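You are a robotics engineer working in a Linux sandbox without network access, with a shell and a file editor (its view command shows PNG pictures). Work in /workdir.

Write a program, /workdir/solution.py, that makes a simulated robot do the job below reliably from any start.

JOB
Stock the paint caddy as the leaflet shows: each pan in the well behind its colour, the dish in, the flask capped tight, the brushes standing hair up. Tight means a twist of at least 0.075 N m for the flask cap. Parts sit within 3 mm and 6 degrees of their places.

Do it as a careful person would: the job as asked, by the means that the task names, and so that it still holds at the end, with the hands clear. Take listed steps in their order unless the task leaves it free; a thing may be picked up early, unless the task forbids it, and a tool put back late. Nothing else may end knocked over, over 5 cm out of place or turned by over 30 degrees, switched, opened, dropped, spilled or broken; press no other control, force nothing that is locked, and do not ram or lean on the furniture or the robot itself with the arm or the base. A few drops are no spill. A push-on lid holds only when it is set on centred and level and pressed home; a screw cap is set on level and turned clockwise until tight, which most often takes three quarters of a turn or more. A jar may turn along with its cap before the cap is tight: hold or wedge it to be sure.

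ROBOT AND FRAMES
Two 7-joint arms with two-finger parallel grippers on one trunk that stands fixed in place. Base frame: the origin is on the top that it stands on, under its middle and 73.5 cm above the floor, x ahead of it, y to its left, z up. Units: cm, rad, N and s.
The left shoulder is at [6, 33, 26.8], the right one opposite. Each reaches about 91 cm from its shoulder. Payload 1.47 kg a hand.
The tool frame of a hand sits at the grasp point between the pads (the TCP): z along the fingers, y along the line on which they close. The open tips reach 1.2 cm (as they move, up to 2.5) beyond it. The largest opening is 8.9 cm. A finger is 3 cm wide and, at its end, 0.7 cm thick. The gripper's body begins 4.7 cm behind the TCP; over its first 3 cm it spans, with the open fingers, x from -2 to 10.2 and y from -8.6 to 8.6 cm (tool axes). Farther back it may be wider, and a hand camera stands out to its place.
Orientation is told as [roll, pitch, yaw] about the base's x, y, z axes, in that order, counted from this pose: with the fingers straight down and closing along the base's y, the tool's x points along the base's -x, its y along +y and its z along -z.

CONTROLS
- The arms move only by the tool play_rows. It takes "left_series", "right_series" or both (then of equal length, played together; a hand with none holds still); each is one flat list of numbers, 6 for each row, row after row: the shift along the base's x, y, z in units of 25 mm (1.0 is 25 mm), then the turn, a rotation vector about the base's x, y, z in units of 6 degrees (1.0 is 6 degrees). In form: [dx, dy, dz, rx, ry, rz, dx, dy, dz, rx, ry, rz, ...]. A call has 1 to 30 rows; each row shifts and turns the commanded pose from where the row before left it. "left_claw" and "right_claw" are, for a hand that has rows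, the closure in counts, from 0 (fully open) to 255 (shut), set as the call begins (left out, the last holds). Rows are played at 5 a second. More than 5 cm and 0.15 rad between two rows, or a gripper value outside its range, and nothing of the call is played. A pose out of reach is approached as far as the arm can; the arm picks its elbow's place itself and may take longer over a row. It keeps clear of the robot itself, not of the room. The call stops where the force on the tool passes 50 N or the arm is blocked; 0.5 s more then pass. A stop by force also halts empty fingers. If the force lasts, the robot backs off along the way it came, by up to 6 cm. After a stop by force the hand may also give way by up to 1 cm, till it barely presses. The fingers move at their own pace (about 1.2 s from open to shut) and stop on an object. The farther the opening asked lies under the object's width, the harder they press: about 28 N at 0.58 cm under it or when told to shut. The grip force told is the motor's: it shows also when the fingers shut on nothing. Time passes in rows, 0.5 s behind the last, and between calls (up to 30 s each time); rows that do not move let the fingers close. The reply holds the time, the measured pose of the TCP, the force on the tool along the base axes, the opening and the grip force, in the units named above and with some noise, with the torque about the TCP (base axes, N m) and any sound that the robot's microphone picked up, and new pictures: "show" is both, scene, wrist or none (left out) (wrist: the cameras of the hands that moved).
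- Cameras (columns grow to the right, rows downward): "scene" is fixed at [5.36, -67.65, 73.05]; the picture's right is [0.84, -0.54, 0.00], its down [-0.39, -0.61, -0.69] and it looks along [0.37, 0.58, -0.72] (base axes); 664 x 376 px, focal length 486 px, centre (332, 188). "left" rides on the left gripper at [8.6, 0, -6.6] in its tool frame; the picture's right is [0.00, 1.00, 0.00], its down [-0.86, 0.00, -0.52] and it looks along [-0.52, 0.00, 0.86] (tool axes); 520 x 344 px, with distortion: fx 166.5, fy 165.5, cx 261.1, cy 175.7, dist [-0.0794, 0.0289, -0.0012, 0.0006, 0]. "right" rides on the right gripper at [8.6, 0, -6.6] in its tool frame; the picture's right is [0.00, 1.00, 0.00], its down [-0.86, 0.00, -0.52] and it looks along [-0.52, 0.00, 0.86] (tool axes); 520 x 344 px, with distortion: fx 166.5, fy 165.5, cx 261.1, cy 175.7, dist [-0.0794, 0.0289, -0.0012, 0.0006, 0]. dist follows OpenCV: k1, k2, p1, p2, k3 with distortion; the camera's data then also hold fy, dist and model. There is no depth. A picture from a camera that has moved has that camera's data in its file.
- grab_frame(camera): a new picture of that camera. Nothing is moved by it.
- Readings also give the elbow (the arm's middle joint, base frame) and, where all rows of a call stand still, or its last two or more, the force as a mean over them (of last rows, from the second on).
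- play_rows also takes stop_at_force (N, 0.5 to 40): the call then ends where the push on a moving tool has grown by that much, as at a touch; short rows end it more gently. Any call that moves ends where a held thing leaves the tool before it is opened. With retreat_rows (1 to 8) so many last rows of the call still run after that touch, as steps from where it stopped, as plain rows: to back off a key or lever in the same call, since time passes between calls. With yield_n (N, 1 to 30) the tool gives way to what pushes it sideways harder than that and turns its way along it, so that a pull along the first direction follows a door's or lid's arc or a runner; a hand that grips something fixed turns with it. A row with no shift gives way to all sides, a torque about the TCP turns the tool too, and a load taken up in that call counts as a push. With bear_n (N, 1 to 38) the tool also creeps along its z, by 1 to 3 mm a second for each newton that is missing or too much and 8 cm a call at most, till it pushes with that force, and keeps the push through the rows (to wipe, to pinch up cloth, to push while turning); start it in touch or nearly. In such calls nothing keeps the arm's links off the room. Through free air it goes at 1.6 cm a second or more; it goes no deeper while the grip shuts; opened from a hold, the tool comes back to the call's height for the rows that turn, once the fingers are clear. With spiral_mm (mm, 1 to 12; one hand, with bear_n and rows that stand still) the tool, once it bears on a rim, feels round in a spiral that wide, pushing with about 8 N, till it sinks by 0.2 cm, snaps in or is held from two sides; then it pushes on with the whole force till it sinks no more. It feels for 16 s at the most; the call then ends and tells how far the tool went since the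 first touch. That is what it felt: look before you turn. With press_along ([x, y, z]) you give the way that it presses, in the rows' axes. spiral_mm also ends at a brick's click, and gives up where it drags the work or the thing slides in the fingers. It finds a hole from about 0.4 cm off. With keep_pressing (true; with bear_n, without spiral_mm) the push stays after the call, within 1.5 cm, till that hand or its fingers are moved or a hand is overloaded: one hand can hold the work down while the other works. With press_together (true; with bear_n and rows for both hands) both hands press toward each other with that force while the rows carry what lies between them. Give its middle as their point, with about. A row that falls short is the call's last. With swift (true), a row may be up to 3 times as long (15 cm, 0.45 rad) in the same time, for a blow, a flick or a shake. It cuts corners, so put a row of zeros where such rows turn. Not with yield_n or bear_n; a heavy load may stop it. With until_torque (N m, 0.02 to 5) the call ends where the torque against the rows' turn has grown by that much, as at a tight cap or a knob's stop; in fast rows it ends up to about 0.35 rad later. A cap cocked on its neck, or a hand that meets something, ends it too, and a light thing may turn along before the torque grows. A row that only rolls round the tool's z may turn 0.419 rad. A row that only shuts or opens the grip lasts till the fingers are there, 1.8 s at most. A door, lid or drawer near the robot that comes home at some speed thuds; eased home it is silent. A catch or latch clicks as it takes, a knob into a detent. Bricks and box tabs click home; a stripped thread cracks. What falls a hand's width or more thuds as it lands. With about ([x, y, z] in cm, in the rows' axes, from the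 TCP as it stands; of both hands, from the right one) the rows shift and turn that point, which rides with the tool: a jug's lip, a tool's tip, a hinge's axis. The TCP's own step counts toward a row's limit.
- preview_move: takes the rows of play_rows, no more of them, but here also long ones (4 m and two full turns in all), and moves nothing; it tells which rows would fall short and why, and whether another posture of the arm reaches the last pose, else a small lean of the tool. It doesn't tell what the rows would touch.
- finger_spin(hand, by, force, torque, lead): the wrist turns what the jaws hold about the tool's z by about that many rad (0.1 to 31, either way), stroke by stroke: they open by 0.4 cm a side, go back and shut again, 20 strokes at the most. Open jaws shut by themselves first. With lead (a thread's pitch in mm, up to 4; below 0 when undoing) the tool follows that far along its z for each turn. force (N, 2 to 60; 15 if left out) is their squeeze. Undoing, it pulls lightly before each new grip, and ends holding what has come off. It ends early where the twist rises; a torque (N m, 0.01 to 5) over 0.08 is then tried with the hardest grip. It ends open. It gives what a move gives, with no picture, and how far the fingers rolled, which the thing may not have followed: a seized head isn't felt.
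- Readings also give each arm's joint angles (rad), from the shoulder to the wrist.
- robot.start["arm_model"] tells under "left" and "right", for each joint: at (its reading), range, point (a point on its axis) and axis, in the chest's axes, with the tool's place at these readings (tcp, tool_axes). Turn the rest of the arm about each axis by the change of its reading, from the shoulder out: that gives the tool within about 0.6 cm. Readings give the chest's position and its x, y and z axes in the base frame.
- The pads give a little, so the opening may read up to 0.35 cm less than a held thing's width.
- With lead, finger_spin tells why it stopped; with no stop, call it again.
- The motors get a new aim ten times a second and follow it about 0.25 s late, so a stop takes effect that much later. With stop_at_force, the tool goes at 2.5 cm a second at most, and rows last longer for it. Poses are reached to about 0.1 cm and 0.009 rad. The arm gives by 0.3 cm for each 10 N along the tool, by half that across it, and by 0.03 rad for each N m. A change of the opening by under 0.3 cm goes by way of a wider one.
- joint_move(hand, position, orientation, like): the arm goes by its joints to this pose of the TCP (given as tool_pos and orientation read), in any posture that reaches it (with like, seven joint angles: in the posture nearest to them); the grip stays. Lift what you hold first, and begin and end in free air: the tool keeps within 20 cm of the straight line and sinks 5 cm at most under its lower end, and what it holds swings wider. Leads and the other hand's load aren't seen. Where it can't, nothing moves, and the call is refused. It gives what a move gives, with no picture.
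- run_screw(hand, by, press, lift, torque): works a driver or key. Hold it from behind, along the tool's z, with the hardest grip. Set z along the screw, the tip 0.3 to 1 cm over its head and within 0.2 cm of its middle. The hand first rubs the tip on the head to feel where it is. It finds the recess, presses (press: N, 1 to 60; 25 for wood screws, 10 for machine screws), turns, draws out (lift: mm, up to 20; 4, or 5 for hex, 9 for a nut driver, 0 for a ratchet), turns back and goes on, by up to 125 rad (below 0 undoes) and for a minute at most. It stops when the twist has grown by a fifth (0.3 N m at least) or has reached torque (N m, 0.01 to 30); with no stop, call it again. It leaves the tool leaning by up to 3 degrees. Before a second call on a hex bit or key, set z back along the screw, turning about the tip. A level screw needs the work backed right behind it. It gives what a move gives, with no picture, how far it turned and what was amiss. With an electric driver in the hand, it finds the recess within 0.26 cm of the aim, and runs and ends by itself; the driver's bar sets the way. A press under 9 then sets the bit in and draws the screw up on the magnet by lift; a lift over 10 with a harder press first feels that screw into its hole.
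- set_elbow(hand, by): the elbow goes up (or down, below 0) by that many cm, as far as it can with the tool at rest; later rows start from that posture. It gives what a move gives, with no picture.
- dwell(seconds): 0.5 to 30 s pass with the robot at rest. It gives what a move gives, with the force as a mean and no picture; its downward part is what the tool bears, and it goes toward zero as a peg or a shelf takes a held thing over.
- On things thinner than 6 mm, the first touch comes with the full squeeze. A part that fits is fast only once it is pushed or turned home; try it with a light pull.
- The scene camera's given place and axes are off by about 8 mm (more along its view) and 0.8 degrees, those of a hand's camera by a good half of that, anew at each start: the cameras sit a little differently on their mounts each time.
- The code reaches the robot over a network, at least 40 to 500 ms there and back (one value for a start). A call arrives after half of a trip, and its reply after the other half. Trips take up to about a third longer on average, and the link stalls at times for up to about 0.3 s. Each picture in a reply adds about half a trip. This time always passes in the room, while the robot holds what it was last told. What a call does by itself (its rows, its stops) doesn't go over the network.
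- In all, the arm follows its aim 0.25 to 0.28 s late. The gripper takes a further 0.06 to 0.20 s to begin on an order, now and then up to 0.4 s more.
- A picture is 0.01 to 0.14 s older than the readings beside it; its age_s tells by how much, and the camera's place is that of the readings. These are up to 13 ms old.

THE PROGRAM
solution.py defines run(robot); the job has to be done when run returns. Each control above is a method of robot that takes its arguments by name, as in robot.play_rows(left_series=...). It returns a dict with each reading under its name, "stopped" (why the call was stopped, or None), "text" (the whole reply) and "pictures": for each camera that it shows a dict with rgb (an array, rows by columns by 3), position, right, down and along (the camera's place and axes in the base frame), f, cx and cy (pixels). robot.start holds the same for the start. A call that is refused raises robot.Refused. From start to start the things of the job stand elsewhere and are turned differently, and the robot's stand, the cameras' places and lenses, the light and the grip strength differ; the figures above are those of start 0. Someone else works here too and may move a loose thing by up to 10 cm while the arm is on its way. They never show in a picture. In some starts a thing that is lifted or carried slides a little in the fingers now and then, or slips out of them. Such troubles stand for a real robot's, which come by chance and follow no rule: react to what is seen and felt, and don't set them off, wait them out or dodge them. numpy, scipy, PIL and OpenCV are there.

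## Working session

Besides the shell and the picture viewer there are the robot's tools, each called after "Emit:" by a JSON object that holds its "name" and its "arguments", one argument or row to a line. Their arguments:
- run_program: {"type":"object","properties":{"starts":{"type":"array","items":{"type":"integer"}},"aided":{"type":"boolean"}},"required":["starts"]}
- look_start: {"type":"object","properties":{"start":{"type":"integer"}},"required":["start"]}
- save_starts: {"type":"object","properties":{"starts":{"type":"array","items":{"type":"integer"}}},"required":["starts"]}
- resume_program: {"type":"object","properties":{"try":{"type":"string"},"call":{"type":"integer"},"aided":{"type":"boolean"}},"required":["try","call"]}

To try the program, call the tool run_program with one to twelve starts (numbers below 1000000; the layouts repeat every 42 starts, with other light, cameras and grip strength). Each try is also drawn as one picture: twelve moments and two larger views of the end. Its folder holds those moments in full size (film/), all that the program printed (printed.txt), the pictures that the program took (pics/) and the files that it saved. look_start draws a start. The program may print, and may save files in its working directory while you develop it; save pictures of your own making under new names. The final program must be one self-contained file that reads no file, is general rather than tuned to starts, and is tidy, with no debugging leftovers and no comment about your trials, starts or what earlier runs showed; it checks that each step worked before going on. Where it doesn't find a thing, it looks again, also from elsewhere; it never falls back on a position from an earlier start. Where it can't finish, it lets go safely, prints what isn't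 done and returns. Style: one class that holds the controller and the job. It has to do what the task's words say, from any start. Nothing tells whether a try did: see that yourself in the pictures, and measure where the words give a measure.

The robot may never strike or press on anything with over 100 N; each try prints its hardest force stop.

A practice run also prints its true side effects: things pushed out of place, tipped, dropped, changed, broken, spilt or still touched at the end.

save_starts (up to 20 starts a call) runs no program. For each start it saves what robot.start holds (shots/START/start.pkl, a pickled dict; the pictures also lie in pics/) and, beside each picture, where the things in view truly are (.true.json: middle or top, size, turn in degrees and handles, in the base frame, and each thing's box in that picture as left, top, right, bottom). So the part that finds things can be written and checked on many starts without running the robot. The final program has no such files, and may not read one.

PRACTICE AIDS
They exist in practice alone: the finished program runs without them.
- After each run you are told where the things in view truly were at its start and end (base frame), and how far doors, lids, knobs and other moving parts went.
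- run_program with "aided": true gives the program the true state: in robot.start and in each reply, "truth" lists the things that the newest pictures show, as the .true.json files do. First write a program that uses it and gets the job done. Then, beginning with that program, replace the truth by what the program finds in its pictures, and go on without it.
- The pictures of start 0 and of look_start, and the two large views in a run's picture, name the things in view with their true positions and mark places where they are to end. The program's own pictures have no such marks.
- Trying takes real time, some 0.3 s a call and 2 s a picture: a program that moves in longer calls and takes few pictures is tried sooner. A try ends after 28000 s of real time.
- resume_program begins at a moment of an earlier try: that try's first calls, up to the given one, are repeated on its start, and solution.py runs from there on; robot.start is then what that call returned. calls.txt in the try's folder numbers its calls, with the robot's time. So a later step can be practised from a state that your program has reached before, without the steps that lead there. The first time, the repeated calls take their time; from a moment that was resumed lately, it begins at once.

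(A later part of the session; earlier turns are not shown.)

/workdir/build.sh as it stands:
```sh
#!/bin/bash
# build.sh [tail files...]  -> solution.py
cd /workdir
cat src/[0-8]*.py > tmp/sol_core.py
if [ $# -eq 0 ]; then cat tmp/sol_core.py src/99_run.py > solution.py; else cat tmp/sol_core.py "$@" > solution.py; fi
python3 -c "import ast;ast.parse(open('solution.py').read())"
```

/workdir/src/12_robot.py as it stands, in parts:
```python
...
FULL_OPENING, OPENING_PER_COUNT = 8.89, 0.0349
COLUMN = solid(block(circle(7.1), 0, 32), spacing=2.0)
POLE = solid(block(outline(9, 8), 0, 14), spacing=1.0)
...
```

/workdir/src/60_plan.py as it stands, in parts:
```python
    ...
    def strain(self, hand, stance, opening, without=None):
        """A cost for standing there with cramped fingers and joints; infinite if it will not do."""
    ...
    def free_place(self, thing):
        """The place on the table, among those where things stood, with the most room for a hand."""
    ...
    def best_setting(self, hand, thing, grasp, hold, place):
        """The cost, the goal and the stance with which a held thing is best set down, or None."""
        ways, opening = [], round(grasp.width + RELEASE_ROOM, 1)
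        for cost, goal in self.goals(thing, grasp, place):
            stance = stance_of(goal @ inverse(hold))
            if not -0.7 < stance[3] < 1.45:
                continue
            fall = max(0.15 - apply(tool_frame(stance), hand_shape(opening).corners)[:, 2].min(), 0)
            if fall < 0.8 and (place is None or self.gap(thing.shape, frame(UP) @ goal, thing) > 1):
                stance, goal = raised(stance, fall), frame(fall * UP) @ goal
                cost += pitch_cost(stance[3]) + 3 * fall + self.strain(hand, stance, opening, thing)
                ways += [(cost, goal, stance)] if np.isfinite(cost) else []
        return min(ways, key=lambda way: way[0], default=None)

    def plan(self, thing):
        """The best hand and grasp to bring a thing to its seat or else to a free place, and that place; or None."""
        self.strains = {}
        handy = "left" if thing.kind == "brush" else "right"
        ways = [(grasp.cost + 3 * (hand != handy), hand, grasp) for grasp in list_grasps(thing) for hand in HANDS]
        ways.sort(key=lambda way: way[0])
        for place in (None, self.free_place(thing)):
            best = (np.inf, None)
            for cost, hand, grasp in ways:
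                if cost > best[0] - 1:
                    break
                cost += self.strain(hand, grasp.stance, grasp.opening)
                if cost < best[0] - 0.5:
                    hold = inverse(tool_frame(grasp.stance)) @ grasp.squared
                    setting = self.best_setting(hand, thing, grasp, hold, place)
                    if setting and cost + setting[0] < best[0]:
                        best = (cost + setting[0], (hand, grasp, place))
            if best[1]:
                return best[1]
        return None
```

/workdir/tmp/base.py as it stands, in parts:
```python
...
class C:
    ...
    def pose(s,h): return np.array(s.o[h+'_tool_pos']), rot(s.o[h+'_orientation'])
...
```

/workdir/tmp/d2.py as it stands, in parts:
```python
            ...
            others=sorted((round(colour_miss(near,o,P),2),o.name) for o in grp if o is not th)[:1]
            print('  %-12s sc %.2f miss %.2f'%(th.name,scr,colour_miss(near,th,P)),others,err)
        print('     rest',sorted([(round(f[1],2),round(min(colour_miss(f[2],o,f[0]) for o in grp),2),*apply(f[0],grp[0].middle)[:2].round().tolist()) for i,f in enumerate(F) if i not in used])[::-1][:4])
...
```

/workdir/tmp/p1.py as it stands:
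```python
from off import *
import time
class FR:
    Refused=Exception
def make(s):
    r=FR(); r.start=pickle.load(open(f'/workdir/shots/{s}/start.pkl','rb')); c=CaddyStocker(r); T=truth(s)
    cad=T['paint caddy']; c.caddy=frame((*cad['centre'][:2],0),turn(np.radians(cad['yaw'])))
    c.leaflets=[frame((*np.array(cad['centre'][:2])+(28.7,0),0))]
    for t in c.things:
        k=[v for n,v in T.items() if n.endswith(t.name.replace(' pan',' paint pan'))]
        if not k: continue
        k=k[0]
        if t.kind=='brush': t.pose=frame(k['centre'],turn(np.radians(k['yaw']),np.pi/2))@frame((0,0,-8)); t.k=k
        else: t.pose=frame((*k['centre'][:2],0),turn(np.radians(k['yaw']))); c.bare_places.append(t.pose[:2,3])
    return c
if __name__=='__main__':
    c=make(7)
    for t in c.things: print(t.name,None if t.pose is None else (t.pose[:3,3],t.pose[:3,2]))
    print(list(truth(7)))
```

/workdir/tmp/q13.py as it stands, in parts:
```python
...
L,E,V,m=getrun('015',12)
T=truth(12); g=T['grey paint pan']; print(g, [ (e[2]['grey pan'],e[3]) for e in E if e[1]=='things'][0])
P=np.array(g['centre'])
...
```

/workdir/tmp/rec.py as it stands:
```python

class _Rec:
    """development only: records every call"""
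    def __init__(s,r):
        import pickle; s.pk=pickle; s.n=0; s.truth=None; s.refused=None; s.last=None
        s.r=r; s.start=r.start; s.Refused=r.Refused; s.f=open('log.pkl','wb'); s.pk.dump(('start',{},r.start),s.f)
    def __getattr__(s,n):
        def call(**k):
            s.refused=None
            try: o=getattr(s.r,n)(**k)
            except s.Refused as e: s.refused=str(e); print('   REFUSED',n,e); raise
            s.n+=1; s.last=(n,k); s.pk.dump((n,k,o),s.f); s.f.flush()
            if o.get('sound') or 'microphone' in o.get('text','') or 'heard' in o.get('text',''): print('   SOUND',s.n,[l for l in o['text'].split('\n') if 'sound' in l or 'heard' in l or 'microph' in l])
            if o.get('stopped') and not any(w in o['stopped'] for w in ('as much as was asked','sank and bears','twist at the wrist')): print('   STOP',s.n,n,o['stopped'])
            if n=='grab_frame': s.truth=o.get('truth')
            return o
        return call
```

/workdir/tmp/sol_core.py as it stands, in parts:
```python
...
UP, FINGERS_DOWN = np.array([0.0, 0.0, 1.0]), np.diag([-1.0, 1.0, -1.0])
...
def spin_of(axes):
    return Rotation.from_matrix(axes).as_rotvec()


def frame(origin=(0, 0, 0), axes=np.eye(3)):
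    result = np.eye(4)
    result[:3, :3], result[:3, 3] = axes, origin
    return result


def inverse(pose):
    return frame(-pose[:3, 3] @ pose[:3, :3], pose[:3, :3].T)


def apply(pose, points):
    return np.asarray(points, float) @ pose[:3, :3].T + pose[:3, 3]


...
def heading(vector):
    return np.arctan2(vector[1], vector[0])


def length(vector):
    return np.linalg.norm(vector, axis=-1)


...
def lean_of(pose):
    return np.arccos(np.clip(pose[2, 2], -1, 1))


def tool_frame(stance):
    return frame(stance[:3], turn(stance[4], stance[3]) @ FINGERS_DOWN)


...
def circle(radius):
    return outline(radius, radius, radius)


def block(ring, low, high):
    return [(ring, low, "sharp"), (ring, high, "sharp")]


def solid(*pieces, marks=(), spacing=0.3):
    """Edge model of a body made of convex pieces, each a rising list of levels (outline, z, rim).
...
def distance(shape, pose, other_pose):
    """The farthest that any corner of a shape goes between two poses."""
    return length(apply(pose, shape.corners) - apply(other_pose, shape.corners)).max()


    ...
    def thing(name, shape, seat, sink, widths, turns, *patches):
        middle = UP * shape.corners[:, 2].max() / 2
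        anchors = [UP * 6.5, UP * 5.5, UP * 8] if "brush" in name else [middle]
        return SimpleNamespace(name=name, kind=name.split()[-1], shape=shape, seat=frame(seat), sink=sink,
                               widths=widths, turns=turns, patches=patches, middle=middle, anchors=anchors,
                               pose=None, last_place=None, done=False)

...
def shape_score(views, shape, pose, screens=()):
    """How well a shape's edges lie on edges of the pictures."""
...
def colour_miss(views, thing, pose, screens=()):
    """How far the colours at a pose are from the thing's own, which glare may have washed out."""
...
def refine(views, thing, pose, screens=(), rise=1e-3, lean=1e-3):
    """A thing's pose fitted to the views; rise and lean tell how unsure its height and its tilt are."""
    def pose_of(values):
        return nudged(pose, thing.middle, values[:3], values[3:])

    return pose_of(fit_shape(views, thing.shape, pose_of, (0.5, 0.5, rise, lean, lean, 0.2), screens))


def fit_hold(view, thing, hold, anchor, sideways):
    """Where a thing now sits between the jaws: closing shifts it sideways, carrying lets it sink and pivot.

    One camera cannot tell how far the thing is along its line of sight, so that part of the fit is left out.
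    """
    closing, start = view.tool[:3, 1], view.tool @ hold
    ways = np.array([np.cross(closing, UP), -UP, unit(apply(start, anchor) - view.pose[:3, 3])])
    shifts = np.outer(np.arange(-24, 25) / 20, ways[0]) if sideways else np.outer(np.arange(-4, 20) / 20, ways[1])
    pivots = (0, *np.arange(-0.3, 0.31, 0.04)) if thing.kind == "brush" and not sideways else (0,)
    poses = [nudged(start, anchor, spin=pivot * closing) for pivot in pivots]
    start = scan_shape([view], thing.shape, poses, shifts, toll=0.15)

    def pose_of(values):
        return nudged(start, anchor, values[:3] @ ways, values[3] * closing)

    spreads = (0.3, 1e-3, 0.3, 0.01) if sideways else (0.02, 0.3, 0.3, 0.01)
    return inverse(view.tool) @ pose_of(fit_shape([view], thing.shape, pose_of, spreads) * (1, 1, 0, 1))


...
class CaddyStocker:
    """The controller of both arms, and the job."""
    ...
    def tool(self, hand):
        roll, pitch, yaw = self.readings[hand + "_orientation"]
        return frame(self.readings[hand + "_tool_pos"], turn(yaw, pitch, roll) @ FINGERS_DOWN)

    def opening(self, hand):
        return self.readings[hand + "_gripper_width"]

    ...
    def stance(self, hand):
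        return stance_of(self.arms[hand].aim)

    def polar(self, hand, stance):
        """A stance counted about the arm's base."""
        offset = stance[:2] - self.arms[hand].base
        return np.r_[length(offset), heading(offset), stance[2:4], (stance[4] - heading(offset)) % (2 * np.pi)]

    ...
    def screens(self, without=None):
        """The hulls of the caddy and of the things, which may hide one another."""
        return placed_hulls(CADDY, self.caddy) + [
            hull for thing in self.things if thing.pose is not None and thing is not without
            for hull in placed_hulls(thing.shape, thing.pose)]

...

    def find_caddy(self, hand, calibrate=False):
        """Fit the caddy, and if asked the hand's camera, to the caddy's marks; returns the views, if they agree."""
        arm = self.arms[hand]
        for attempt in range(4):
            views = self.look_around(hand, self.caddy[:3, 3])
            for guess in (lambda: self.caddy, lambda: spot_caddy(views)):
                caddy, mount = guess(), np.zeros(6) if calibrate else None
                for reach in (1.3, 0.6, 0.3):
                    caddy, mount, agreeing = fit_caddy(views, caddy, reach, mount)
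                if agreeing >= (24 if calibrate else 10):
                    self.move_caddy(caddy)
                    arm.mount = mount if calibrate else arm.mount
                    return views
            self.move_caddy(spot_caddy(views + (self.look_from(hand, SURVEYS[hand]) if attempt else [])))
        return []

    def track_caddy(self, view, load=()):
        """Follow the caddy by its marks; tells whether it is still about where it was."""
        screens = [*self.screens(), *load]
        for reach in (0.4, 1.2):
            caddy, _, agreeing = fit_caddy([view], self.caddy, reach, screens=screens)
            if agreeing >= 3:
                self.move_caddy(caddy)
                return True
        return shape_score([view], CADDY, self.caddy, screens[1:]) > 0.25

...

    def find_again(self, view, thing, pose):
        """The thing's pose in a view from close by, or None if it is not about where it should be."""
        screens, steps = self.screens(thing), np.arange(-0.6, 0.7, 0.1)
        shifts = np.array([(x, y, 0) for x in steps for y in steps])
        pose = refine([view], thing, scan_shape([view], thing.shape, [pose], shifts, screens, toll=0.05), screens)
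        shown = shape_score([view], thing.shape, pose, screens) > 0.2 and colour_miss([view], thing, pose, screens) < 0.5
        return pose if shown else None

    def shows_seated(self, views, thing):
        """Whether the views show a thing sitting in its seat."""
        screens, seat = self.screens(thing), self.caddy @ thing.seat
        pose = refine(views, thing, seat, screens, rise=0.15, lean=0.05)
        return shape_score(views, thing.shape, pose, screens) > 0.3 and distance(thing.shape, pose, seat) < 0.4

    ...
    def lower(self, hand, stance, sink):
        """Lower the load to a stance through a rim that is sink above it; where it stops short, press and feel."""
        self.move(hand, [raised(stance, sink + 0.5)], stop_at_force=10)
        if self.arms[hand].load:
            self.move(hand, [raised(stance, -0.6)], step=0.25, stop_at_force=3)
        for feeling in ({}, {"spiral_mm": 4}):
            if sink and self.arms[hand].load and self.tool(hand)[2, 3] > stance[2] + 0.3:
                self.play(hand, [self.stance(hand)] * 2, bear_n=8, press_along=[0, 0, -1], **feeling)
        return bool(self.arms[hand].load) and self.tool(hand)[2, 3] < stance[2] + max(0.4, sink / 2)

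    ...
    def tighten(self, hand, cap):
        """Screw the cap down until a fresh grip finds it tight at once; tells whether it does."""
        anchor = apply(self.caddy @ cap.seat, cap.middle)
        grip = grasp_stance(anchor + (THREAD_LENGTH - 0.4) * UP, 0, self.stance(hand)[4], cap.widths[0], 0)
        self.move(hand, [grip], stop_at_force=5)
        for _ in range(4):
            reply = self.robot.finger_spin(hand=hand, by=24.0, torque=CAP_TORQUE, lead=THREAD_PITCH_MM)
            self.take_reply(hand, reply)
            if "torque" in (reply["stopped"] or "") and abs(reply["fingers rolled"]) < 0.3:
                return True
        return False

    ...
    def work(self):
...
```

View /workdir/tmp/a.png

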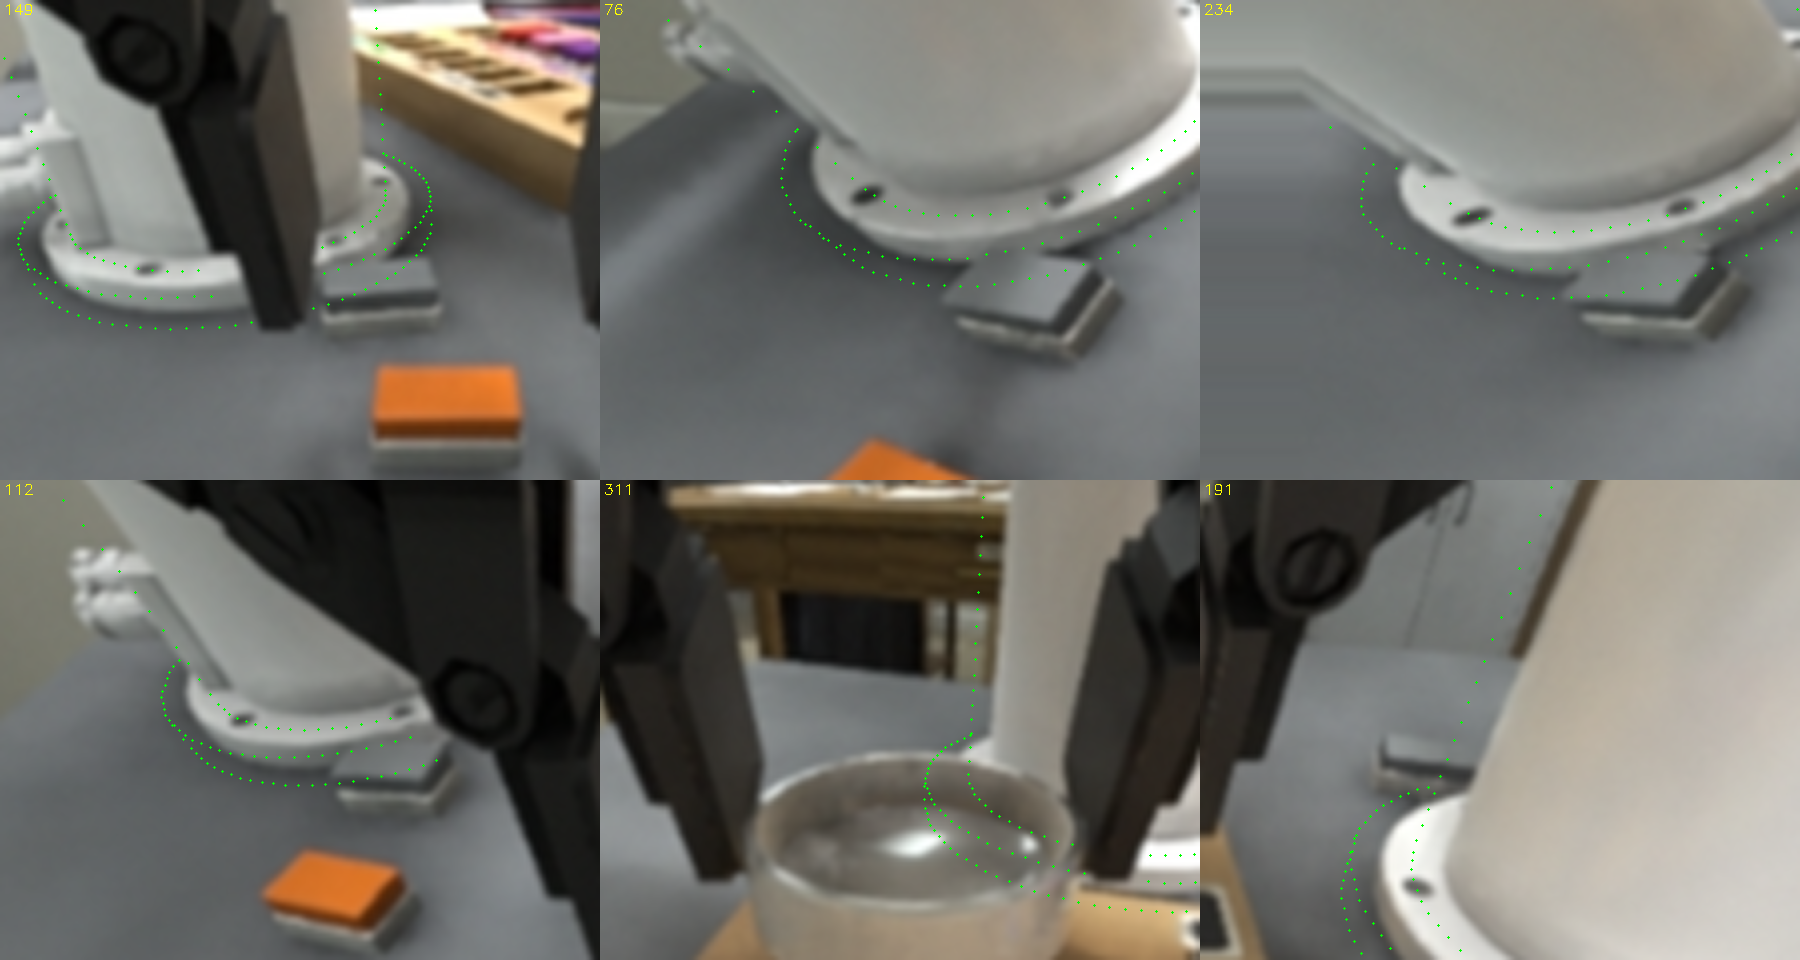

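```bash
cd /workdir && python3 - <<'E'
def sub(path, old, new, count=1):
    s=open(path).read(); assert old in s,(path,old); open(path,'w').write(s.replace(old,new,count))
sub('src/12_robot.py','COLUMN = solid(block(circle(7.1), 0, 32), spacing=2.0)','COLUMN = solid([(circle(6.5), 0, "sharp"), (circle(6.0), 32, "sharp")], spacing=2.0)')
sub('src/60_plan.py','if not -0.7 < stance[3] < 1.45:','if not (0.6 if place is None and thing.kind == "brush" else -0.7) < stance[3] < 1.45:')
sub('tmp/p1.py',"c.leaflets=[frame((*np.array(cad['centre'][:2])+(28.7,0),0))]","c.leaflets=[frame((max(cad['centre'][0]+27,max(v['centre'][0] for v in T.values())+5),cad['centre'][1],0))]")
E
./build.sh; cd tmp; (python3 p2.py $(seq 0 2 41) > p2a.txt 2>&1 &) ; timeout 570 python3 p2.py $(seq 1 2 41) > p2b.txt 2>&1; cat p2a.txt p2b.txt | grep -v "brush l.*p-0.50>1.07" | grep -v "brush unknown"
```

```text
0
    29s
    orange pan r r11.7>28.7 p0.62>0.62 w3.2 o4.6 d0.03 play 0.10 0.22 2s
    teal pan r r10.7>31.8 p0.90>0.90 w3.2 o3.9 d0.04 play 0.03 0.34 5s
2
    24s
4
    30s
    blue pan r r11.4>27.8 p0.75>0.75 w3.2 o4.6 d0.03 play 0.11 0.24 3s
    grey pan r r9.9>25.2 p-0.50>-0.50 w3.2 o4.6 d0.02 play 0.06 0.49 1s
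6
    30s
    grey pan r r11.6>32.1 p-0.50>-0.50 w3.2 o4.6 d0.02 play 0.01 0.83 3s
8
    33s
    blue pan r r16.6>26.9 p-0.30>-0.30 w2.0 o3.4 d0.01 play 0.12 0.42 2s
    orange pan r STAGE r9.7>34.0 p-0.50>-0.50 w2.0 o5.0 d0.27 play 0.04 0.90 3s
    grey pan r r14.8>25.7 p0.62>0.62 w3.2 o4.6 d0.03 play 0.11 0.13 4s
10
    26s
    blue pan r r20.4>33.0 p0.62>0.62 w2.0 o3.4 d0.03 play 0.12 0.38 2s
    orange pan r r10.9>43.5 p-0.50>-0.50 w3.2 o4.6 d0.02 play 0.03 1.11 1s
    blue brush l r26.4>40.7 p-0.30>1.27 w0.9 o2.3 d0.96 play 0.39 0.16 7s
12
    44s
    blue pan r r18.2>20.2 p-0.30>-0.30 w3.2 o4.6 d0.01 play 0.09 0.07 2s
    red pan r r40.3>22.6 p0.00>0.00 w3.2 o4.6 d0.00 play 0.32 0.06 1s
    black pan r r32.5>14.7 p-0.30>-0.30 w2.0 o3.4 d0.01 play 0.65 0.07 4s
    grey pan r STAGE r9.9>35.6 p-0.50>-0.50 w2.0 o5.0 d0.27 play 0.05 0.95 3s
    teal pan r r16.9>21.6 p-0.30>-0.30 w3.2 o4.6 d0.01 play 0.07 0.24 1s
    dish r r34.3>15.6 p-0.30>-0.30 w5.5 o7.0 d0.27 play 0.66 0.09 4s
    flask r r37.3>23.0 p0.00>0.00 w3.4 o4.8 d0.95 play 0.34 0.08 0s
14
    29s
    pink pan r r22.8>39.4 p0.00>0.00 w3.2 o4.6 d0.00 play 0.06 0.39 1s
    grey pan r r11.6>33.2 p0.62>0.62 w3.2 o4.6 d0.03 play 0.11 0.29 2s
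    blue brush l r26.8>40.2 p-0.30>1.27 w0.9 o2.3 d0.96 play 0.37 0.22 8s
16
    27s
    blue pan unknown
    orange pan r r13.4>43.9 p0.62>0.62 w3.2 o4.6 d0.03 play 0.13 0.16 2s
18
    26s
    blue pan unknown
    orange pan unknown
    grey pan unknown
    blue brush l r26.7>41.8 p-0.30>1.27 w0.9 o2.3 d0.96 play 0.39 0.28 8s
20
    29s
    blue pan unknown
    orange pan r r9.9>35.2 p-0.50>-0.50 w3.2 o4.6 d0.02 play 0.06 0.87 1s
    black pan r r27.7>23.0 p0.00>0.00 w3.2 o3.9 d0.00 play 0.23 0.08 1s
    black brush l r31.8>54.6 p-0.30>1.27 w1.1 o2.5 d0.96 play 0.55 0.19 8s
    blue brush l r25.7>50.2 p-0.30>1.27 w0.9 o2.3 d0.96 play 0.36 0.36 5s
22
    34s
    grey pan r r16.7>32.5 p-0.50>-0.50 w3.2 o4.6 d0.02 play 0.08 0.82 3s
    teal pan r r11.8>43.7 p-0.50>-0.50 w3.2 o4.6 d0.02 play -0.01 1.11 6s
24
    23s
    blue pan unknown
    pink pan r r23.0>40.4 p0.00>0.00 w3.2 o4.6 d0.00 play 0.07 0.39 1s
    orange pan unknown
26
    32s
    grey pan r r15.1>35.4 p0.62>0.62 w3.2 o4.6 d0.03 play 0.09 0.11 4s
    teal pan r r23.1>45.5 p0.00>0.00 w3.2 o4.6 d0.00 play 0.07 0.45 0s
28
    44s
    orange pan r STAGE r9.9>27.3 p-0.50>-0.50 w2.0 o3.4 d0.27 play 0.06 0.65 5s
    beige pan l r44.2>36.6 p-0.30>-0.30 w3.2 o4.6 d0.01 play 0.80 0.74 7s
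    black brush l r34.8>46.2 p-0.30>1.27 w1.1 o2.5 d0.96 play 0.46 0.14 9s
    red brush l r31.3>38.0 p-0.30>1.27 w0.7 o2.1 d0.96 play 0.44 0.25 7s
30
    31s
    pink pan r r16.4>42.1 p-0.50>-0.50 w3.2 o4.6 d0.02 play 0.08 1.02 3s
    brown pan r r22.8>38.7 p0.00>0.00 w3.2 o4.6 d0.00 play 0.06 0.38 1s
    black brush l r23.2>47.3 p-0.30>1.27 w1.1 o2.5 d0.96 play 0.27 0.18 8s
    red brush l r20.6>38.9 p-0.30>1.27 w0.7 o2.1 d0.96 play 0.20 0.15 7s
32
    47s
    blue pan r r9.8>25.6 p-0.50>-0.50 w2.0 o3.4 d0.02 play 0.05 0.48 2s
    orange pan r r10.5>35.4 p-0.50>-0.50 w3.2 o4.6 d0.02 play 0.08 0.93 1s
    black pan r r28.4>22.7 p0.00>0.00 w3.2 o4.6 d0.00 play 0.24 0.07 1s
    grey pan r STAGE r12.4>29.7 p-0.50>-0.50 w2.0 o3.4 d0.27 play 0.14 0.74 13s
    beige pan r r18.1>30.7 p-0.50>-0.50 w3.2 o4.6 d0.02 play 0.07 0.77 3s
    flask r r40.2>22.6 p0.00>0.00 w3.4 o4.8 d0.95 play 0.37 0.07 0s
    blue brush l r27.5>48.3 p-0.30>1.27 w0.9 o2.3 d0.96 play 0.45 0.22 7s
    red brush l r29.5>44.3 p-0.30>1.27 w0.7 o2.1 d0.96 play 0.51 0.20 6s
1
    30s
    orange pan r STAGE r9.2>39.7 p-0.50>-0.50 w2.0 o5.0 d0.27 play 0.04 0.91 4s
    black brush l r25.8>38.4 p-0.30>1.27 w1.1 o2.5 d0.96 play 0.31 0.30 7s
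    blue brush l r19.6>43.0 p-0.30>1.27 w0.9 o2.3 d0.96 play 0.13 0.33 5s
    red brush l r22.6>48.7 p-0.30>1.27 w0.7 o2.1 d0.96 play 0.22 0.41 5s
3
    39s
    orange pan r STAGE r10.7>26.1 p-0.50>-0.50 w2.0 o3.4 d0.27 play 0.09 0.61 6s
    grey pan r r20.8>34.8 p-0.30>-0.30 w3.2 o4.6 d0.01 play 0.07 0.72 2s
    teal pan r r15.7>45.1 p0.62>0.62 w3.2 o4.6 d0.03 play 0.10 0.14 3s
    black brush l r25.9>45.0 p-0.30>1.27 w1.1 o2.5 d0.96 play 0.34 0.13 9s
    blue brush l r20.4>41.2 p-0.30>1.27 w0.9 o2.3 d0.96 play 0.19 0.28 7s
    red brush l r23.0>37.0 p-0.30>1.27 w0.7 o2.1 d0.96 play 0.26 0.24 7s
5
    60s
    blue pan r r11.3>19.5 p-0.50>-0.50 w2.0 o3.4 d0.02 play 0.11 0.39 1s
    black pan r r35.4>14.2 p0.62>0.62 w3.2 o4.6 d0.03 play 0.34 0.14 4s
    grey pan r r18.2>13.4 p-0.50>-0.50 w3.2 o4.6 d0.02 play 0.33 -0.02 8s
    brown pan r r45.5>13.3 p0.75>0.75 w3.2 o4.6 d0.03 play 0.59 0.12 7s
    beige pan r r31.1>13.8 p0.62>0.62 w3.2 o4.6 d0.03 play 0.26 0.11 4s
7
    28s
    blue pan r r19.1>33.1 p0.90>0.90 w3.2 o4.6 d0.04 play 0.02 0.24 6s
    orange pan r r15.3>43.5 p-0.30>-0.30 w3.2 o4.6 d0.01 play 0.07 0.83 1s
9
    33s
    blue pan r r19.6>33.7 p-0.50>-0.50 w2.0 o4.2 d0.02 play 0.25 0.71 3s
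    orange pan r r10.6>45.1 p-0.50>-0.50 w3.2 o4.6 d0.02 play 0.03 1.10 3s
    grey pan r r16.1>34.4 p-0.30>-0.30 w3.2 o4.6 d0.01 play 0.06 0.73 1s
    teal pan r r15.0>45.3 p-0.50>-0.50 w3.2 o4.6 d0.02 play -0.01 1.07 5s
11
    30s
    pink pan r r22.2>37.7 p0.00>0.00 w3.2 o4.6 d0.00 play 0.04 0.37 1s
    teal pan r r23.3>42.0 p0.00>0.00 w3.2 o4.6 d0.00 play 0.08 0.41 0s
    black brush l r26.2>46.1 p-0.30>1.27 w1.1 o2.5 d0.96 play 0.32 0.30 8s
    red brush l r23.0>36.5 p-0.30>1.27 w0.7 o2.1 d0.96 play 0.22 0.21 8s
13
    25s
    grey pan unknown
    teal pan r r20.2>43.2 p-0.30>-0.30 w3.2 o4.6 d0.01 play 0.06 0.84 1s
15
    38s
    orange pan r r10.4>42.7 p-0.50>-0.50 w3.2 o3.9 d-0.28 play 0.03 1.09 4s
    grey pan r r15.9>31.9 p-0.50>-0.50 w3.2 o4.6 d0.02 play 0.01 0.81 5s
    teal pan r r11.7>41.5 p0.90>0.90 w3.2 o4.6 d0.04 play 0.04 0.18 5s
17
    34s
    blue pan r r16.6>35.7 p0.30>0.30 w3.2 o4.6 d0.01 play 0.08 0.18 1s
    orange pan r r10.6>43.1 p0.62>0.62 w3.2 o3.9 d0.03 play 0.08 0.24 5s
    grey pan unknown
    beige pan r r22.8>38.7 p0.00>0.00 w3.2 o4.6 d0.00 play 0.06 0.38 1s
    blue brush l r22.9>39.6 p-0.30>1.27 w0.9 o2.3 d0.96 play 0.26 0.22 8s
    red brush l r25.6>34.9 p-0.30>1.27 w0.7 o2.1 d0.96 play 0.34 0.19 7s
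19
    31s
    orange pan r STAGE r10.2>40.7 p-0.50>-0.50 w2.0 o3.4 d0.27 play 0.06 0.76 5s
21
    33s
    blue pan unknown
    orange pan unknown
    grey pan r r10.6>33.7 p0.75>0.75 w3.2 o3.9 d0.03 play 0.09 0.28 4s
    beige pan r r22.8>39.6 p0.00>0.00 w3.2 o4.6 d0.00 play 0.06 0.39 1s
    black brush l r33.6>46.4 p-0.30>1.27 w1.1 o2.5 d0.96 play 0.48 0.16 9s
    red brush l r30.2>37.8 p-0.30>1.27 w0.7 o2.1 d0.96 play 0.42 0.13 7s
23
    36s
    grey pan r STAGE r11.5>34.1 p-0.50>-0.50 w2.0 o3.4 d0.27 play 0.11 0.91 9s
    teal pan r r17.2>44.9 p-0.50>-0.50 w3.2 o4.6 d0.02 play 0.06 1.08 3s
25
    44s
    pink pan r r11.4>37.6 p0.75>0.75 w3.2 o4.6 d0.03 play 0.11 0.37 3s
    orange pan r STAGE r13.6>37.9 p0.75>0.75 w2.0 o3.4 d0.28 play 0.15 0.34 15s
27
    32s
    blue pan r r9.2>24.0 p-0.50>-0.50 w2.0 o3.4 d0.02 play 0.04 0.55 5s
    teal pan r r16.5>25.4 p-0.30>-0.30 w3.2 o4.6 d0.01 play 0.07 0.35 1s
29
    30s
    blue pan r r21.2>30.7 p0.75>0.75 w2.0 o3.4 d0.03 play 0.15 0.25 3s
    grey pan r r15.8>30.3 p0.30>0.30 w3.2 o4.6 d0.01 play 0.06 0.21 1s
    teal pan r r11.4>40.6 p-0.50>-0.50 w3.2 o4.6 d0.02 play -0.01 1.06 4s
    dish r r39.4>23.0 p0.00>0.00 w5.5 o7.0 d0.26 play 0.30 0.08 2s
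31
    28s
    blue pan r r19.2>35.0 p-0.30>-0.30 w3.2 o4.6 d0.01 play 0.07 0.70 1s
    blue brush l r28.1>41.8 p-0.30>1.27 w0.9 o2.3 d0.96 play 0.42 0.28 7s
```

```bash
cd /workdir && python3 - <<'E'
def sub(path, old, new, count=1):
    s=open(path).read(); assert old in s,(path,old); open(path,'w').write(s.replace(old,new,count))
p='src/60_plan.py'
s=open(p).read(); i=s.index('        for place in (None, self.free_place(thing)):')
s=s[:i]+'''        best, free = (np.inf, None), self.free_place(thing)
        staged = thing.pose[2, 2] > 0.9 and length(thing.pose[:2, 3] - free) < 2
        for place, detour in ((None, 0), (free, 6))[:1 if staged else 2]:
            for cost, hand, grasp in ways:
                if cost + detour > best[0] - (3 if thing.kind == "brush" and not detour else 1):
                    break
                cost += detour + self.strain(hand, grasp.stance, grasp.opening)
                if cost < best[0] - 0.5:
                    hold = inverse(tool_frame(grasp.stance)) @ grasp.squared
                    setting = self.best_setting(hand, thing, grasp, hold, place)
                    if setting and cost + setting[0] < best[0]:
                        best = (cost + setting[0], (hand, grasp, place))
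        return best[1]
'''
open(p,'w').write(s)
E
cat > tmp/dbg.py <<'E'


def instrument(robot,c):
    import pickle,traceback,time
    np.set_printoptions(suppress=True,precision=2,linewidth=250)
    ev=open('ev.pkl','wb'); last={}
    def P(*a): print('[%d %.0fs]'%(robot.n,c.readings['t']),*a)
    def pp(p): return None if p is None else (p[:3,3],round(float(np.degrees(heading(p[:,0]))),1),'tilt',round(float(np.degrees(lean_of(p))),1))
    def tr(name):
        T=robot.truth or []; key=name.replace(' pan',' paint pan')
        return [(t['centre'],t['yaw'],t['tilt']) for t in T if t['name'].endswith(key)]
    def hook(name,fn):
        if not hasattr(c,name): return
        old=getattr(c,name)
        def new(*a,**k):
            t=time.process_time(); r=old(*a,**k); last['dt']=time.process_time()-t
            try: fn(r,*a,**k)
            except Exception: traceback.print_exc()
            return r
        setattr(c,name,new)
    def dump(*a): pickle.dump((robot.n,)+a,ev); ev.flush()
    def state(): dump('state',c.caddy,c.leaflets,{t.name:(t.pose,t.done,t.last_place) for t in c.things})
    hook('find_caddy',lambda r,h,**k:(P('CADDY',h,k,len(r),pp(c.caddy),c.arms[h].mount.round(3).tolist()),dump('calib',h,c.caddy,c.arms[h].mount)))
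    hook('survey',lambda r:(P('found; missing',[t.name for t in c.things if t.pose is None],'leaflets',[pp(p)[:2] for p in c.leaflets]),dump('things',{t.name:t.pose for t in c.things},c.leaflets)))
    hook('search',lambda r,t,*a:(P('SEARCH',t.name,a,'last',t.last_place,'->',None if t.pose is None else (apply(t.pose,t.middle),pp(t.pose)[1:]),t.done,tr(t.name),'dt %.1f'%last['dt']),state()))
    hook('plan',lambda r,t,*a,**k:P('PLAN',t.name,None if r is None else (r[0],c.polar(r[0],r[1].stance),r[1].width,r[1].opening,'' if r[2] is None else ('STAGE',r[2])),'dt %.1f'%last['dt']))
    hook('travel',lambda r,h,t,*a:None if r else P('  travel FAILED',h,t,c.stance(h),c.readings['stopped'],robot.refused))
    def fa(r,v,t,p0):
        p=p0 if r is None else r; sc=c.screens(t)
        P('  again',t.name,'ok' if r is not None else 'LOST',apply(p,t.middle),'d',(p-p0)[:2,3],'sc %.2f miss %.2f'%(shape_score([v],t.shape,p,sc),colour_miss([v],t,p,sc)),tr(t.name)); dump('again',t.name,p0,r)
    hook('find_again',fa)
    hook('pick',lambda r,h,t,g:None if r else P('  pick FAILED w',c.opening(h),c.tool(h)[:3,3],c.readings['stopped']))
    g=globals(); old_fit=g['fit_hold']
    def mh(v,t,h0,anchor,sideways):
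        r=old_fit(v,t,h0,anchor,sideways); ac=np.cross(v.tool[:3,1],UP); pt=t.middle*(t.kind!='brush')
        d=apply(v.tool@r,pt)-apply(v.tool@h0,pt); a=spin_of(r[:3,:3]@h0[:3,:3].T)[1]; T=tr(t.name)
        e=(T[0][0]-apply(v.tool@r,t.middle)) if T else None
        P('  hold','A' if sideways else 'B',np.array([d@ac,d[2]]),'%.1f deg'%np.degrees(a),'sc %.2f'%shape_score([v],t.shape,v.tool@r),'' if e is None else ('true-est',np.array([e@ac,e@v.tool[:3,1],e[2]]),T[0][2])); dump('hold',t.name,h0,r,sideways)
        return r
    g['fit_hold']=mh
    hook('track_caddy',lambda r,*a:(P('  caddy',r,pp(c.caddy)[:2]) if not r or length((c.caddy-last.get('cad',c.caddy))[:2,3])>.08 else None,last.update(cad=c.caddy)))
    hook('lower',lambda r,h,s,d:P('  lower',r,'err',c.tool(h)[:3,3]-s[:3],'pitch %.2f'%s[3],'SPIRAL' if 'spiral_mm' in robot.last[1] else 'press' if 'bear_n' in robot.last[1] else '',(c.readings['stopped'] or '')[32:70]))
    hook('put',lambda r,h,*a:None if r else P('  put FAILED w',c.opening(h),c.readings['stopped']))
    def mp(r,v,t):
        seat=c.caddy@t.seat; sc=c.screens(t); p=refine(v,t,seat,sc,rise=.15,lean=.05)
        P('  placed',t.name,r,len(v),'off %.2f'%distance(t.shape,p,seat),'lean %.1f'%np.degrees(lean_of(p)),'sc %.2f'%shape_score(v,t.shape,p,sc),'seat',apply(seat,t.middle),tr(t.name)); dump('placed',t.name,seat,p); state()
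    hook('shows_seated',mp)
    hook('tighten',lambda r,h,t:P('  tighten',r,c.readings['stopped'],c.readings.get('fingers rolled'),c.readings.get('strokes'),c.tool(h)[:3,3]))
    return P,tr,hook,dump,state
E
cat > tmp/main.py <<'E'


def run(robot):
    import traceback
    robot=_Rec(robot); c=CaddyStocker(robot); P,*_=instrument(robot,c)
    try: c.work()
    except Exception: traceback.print_exc(); P('CRASH')
    print(('.'*99+'\n')*16); P('END', 'done',sum(t.done for t in c.things))
E
./build.sh tmp/rec.py tmp/dbg.py tmp/main.py; cd tmp; cat p2a.txt p2b.txt | grep -E "NO PLAN"; tail -n 12 p2a.txt; python3 p2.py 5 15
```

```text
    black brush l r31.8>52.7 p-0.50>1.07 w1.1 o2.5 d0.97 play 0.73 0.41 6s
    blue brush l r27.5>48.3 p-0.30>1.27 w0.9 o2.3 d0.96 play 0.45 0.22 7s
    red brush l r29.5>44.3 p-0.30>1.27 w0.7 o2.1 d0.96 play 0.51 0.20 6s
34
    50s
    blue pan r r23.1>34.7 p0.00>0.00 w3.2 o4.6 d0.00 play 0.07 0.35 0s
    pink pan r r22.9>38.8 p0.00>0.00 w3.2 o4.6 d0.00 play 0.07 0.38 1s
    orange pan r STAGE r13.8>39.0 p0.62>0.62 w2.0 o3.4 d0.28 play 0.07 0.30 16s
    grey pan r r11.1>31.7 p0.90>0.90 w3.2 o3.9 d0.04 play 0.04 0.19 8s
    black brush l r32.8>45.1 p-0.50>1.07 w1.1 o2.5 d0.97 play 0.67 0.26 6s
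    blue brush l r26.7>41.0 p-0.30>1.27 w0.9 o2.3 d0.96 play 0.36 0.25 7s
    red brush l r29.7>36.4 p-0.30>1.27 w0.7 o2.1 d0.96 play 0.45 0.21 7s
5
    41s
    blue pan r r11.3>19.5 p-0.50>-0.50 w2.0 o3.4 d0.02 play 0.11 0.39 1s
    black pan r r35.4>14.2 p0.62>0.62 w3.2 o4.6 d0.03 play 0.34 0.14 4s
    grey pan r r18.2>13.4 p-0.50>-0.50 w3.2 o4.6 d0.02 play 0.33 -0.02 8s
    brown pan r r45.5>13.3 p0.75>0.75 w3.2 o4.6 d0.03 play 0.59 0.12 6s
    beige pan r r31.1>13.8 p0.62>0.62 w3.2 o4.6 d0.03 play 0.26 0.11 4s
15
    22s
    orange pan r r10.4>42.7 p-0.50>-0.50 w3.2 o3.9 d-0.28 play 0.03 1.09 4s
    grey pan r r15.9>31.9 p-0.50>-0.50 w3.2 o4.6 d0.02 play 0.01 0.81 5s
    teal pan r r11.7>41.5 p0.90>0.90 w3.2 o4.6 d0.04 play 0.04 0.18 6s
```

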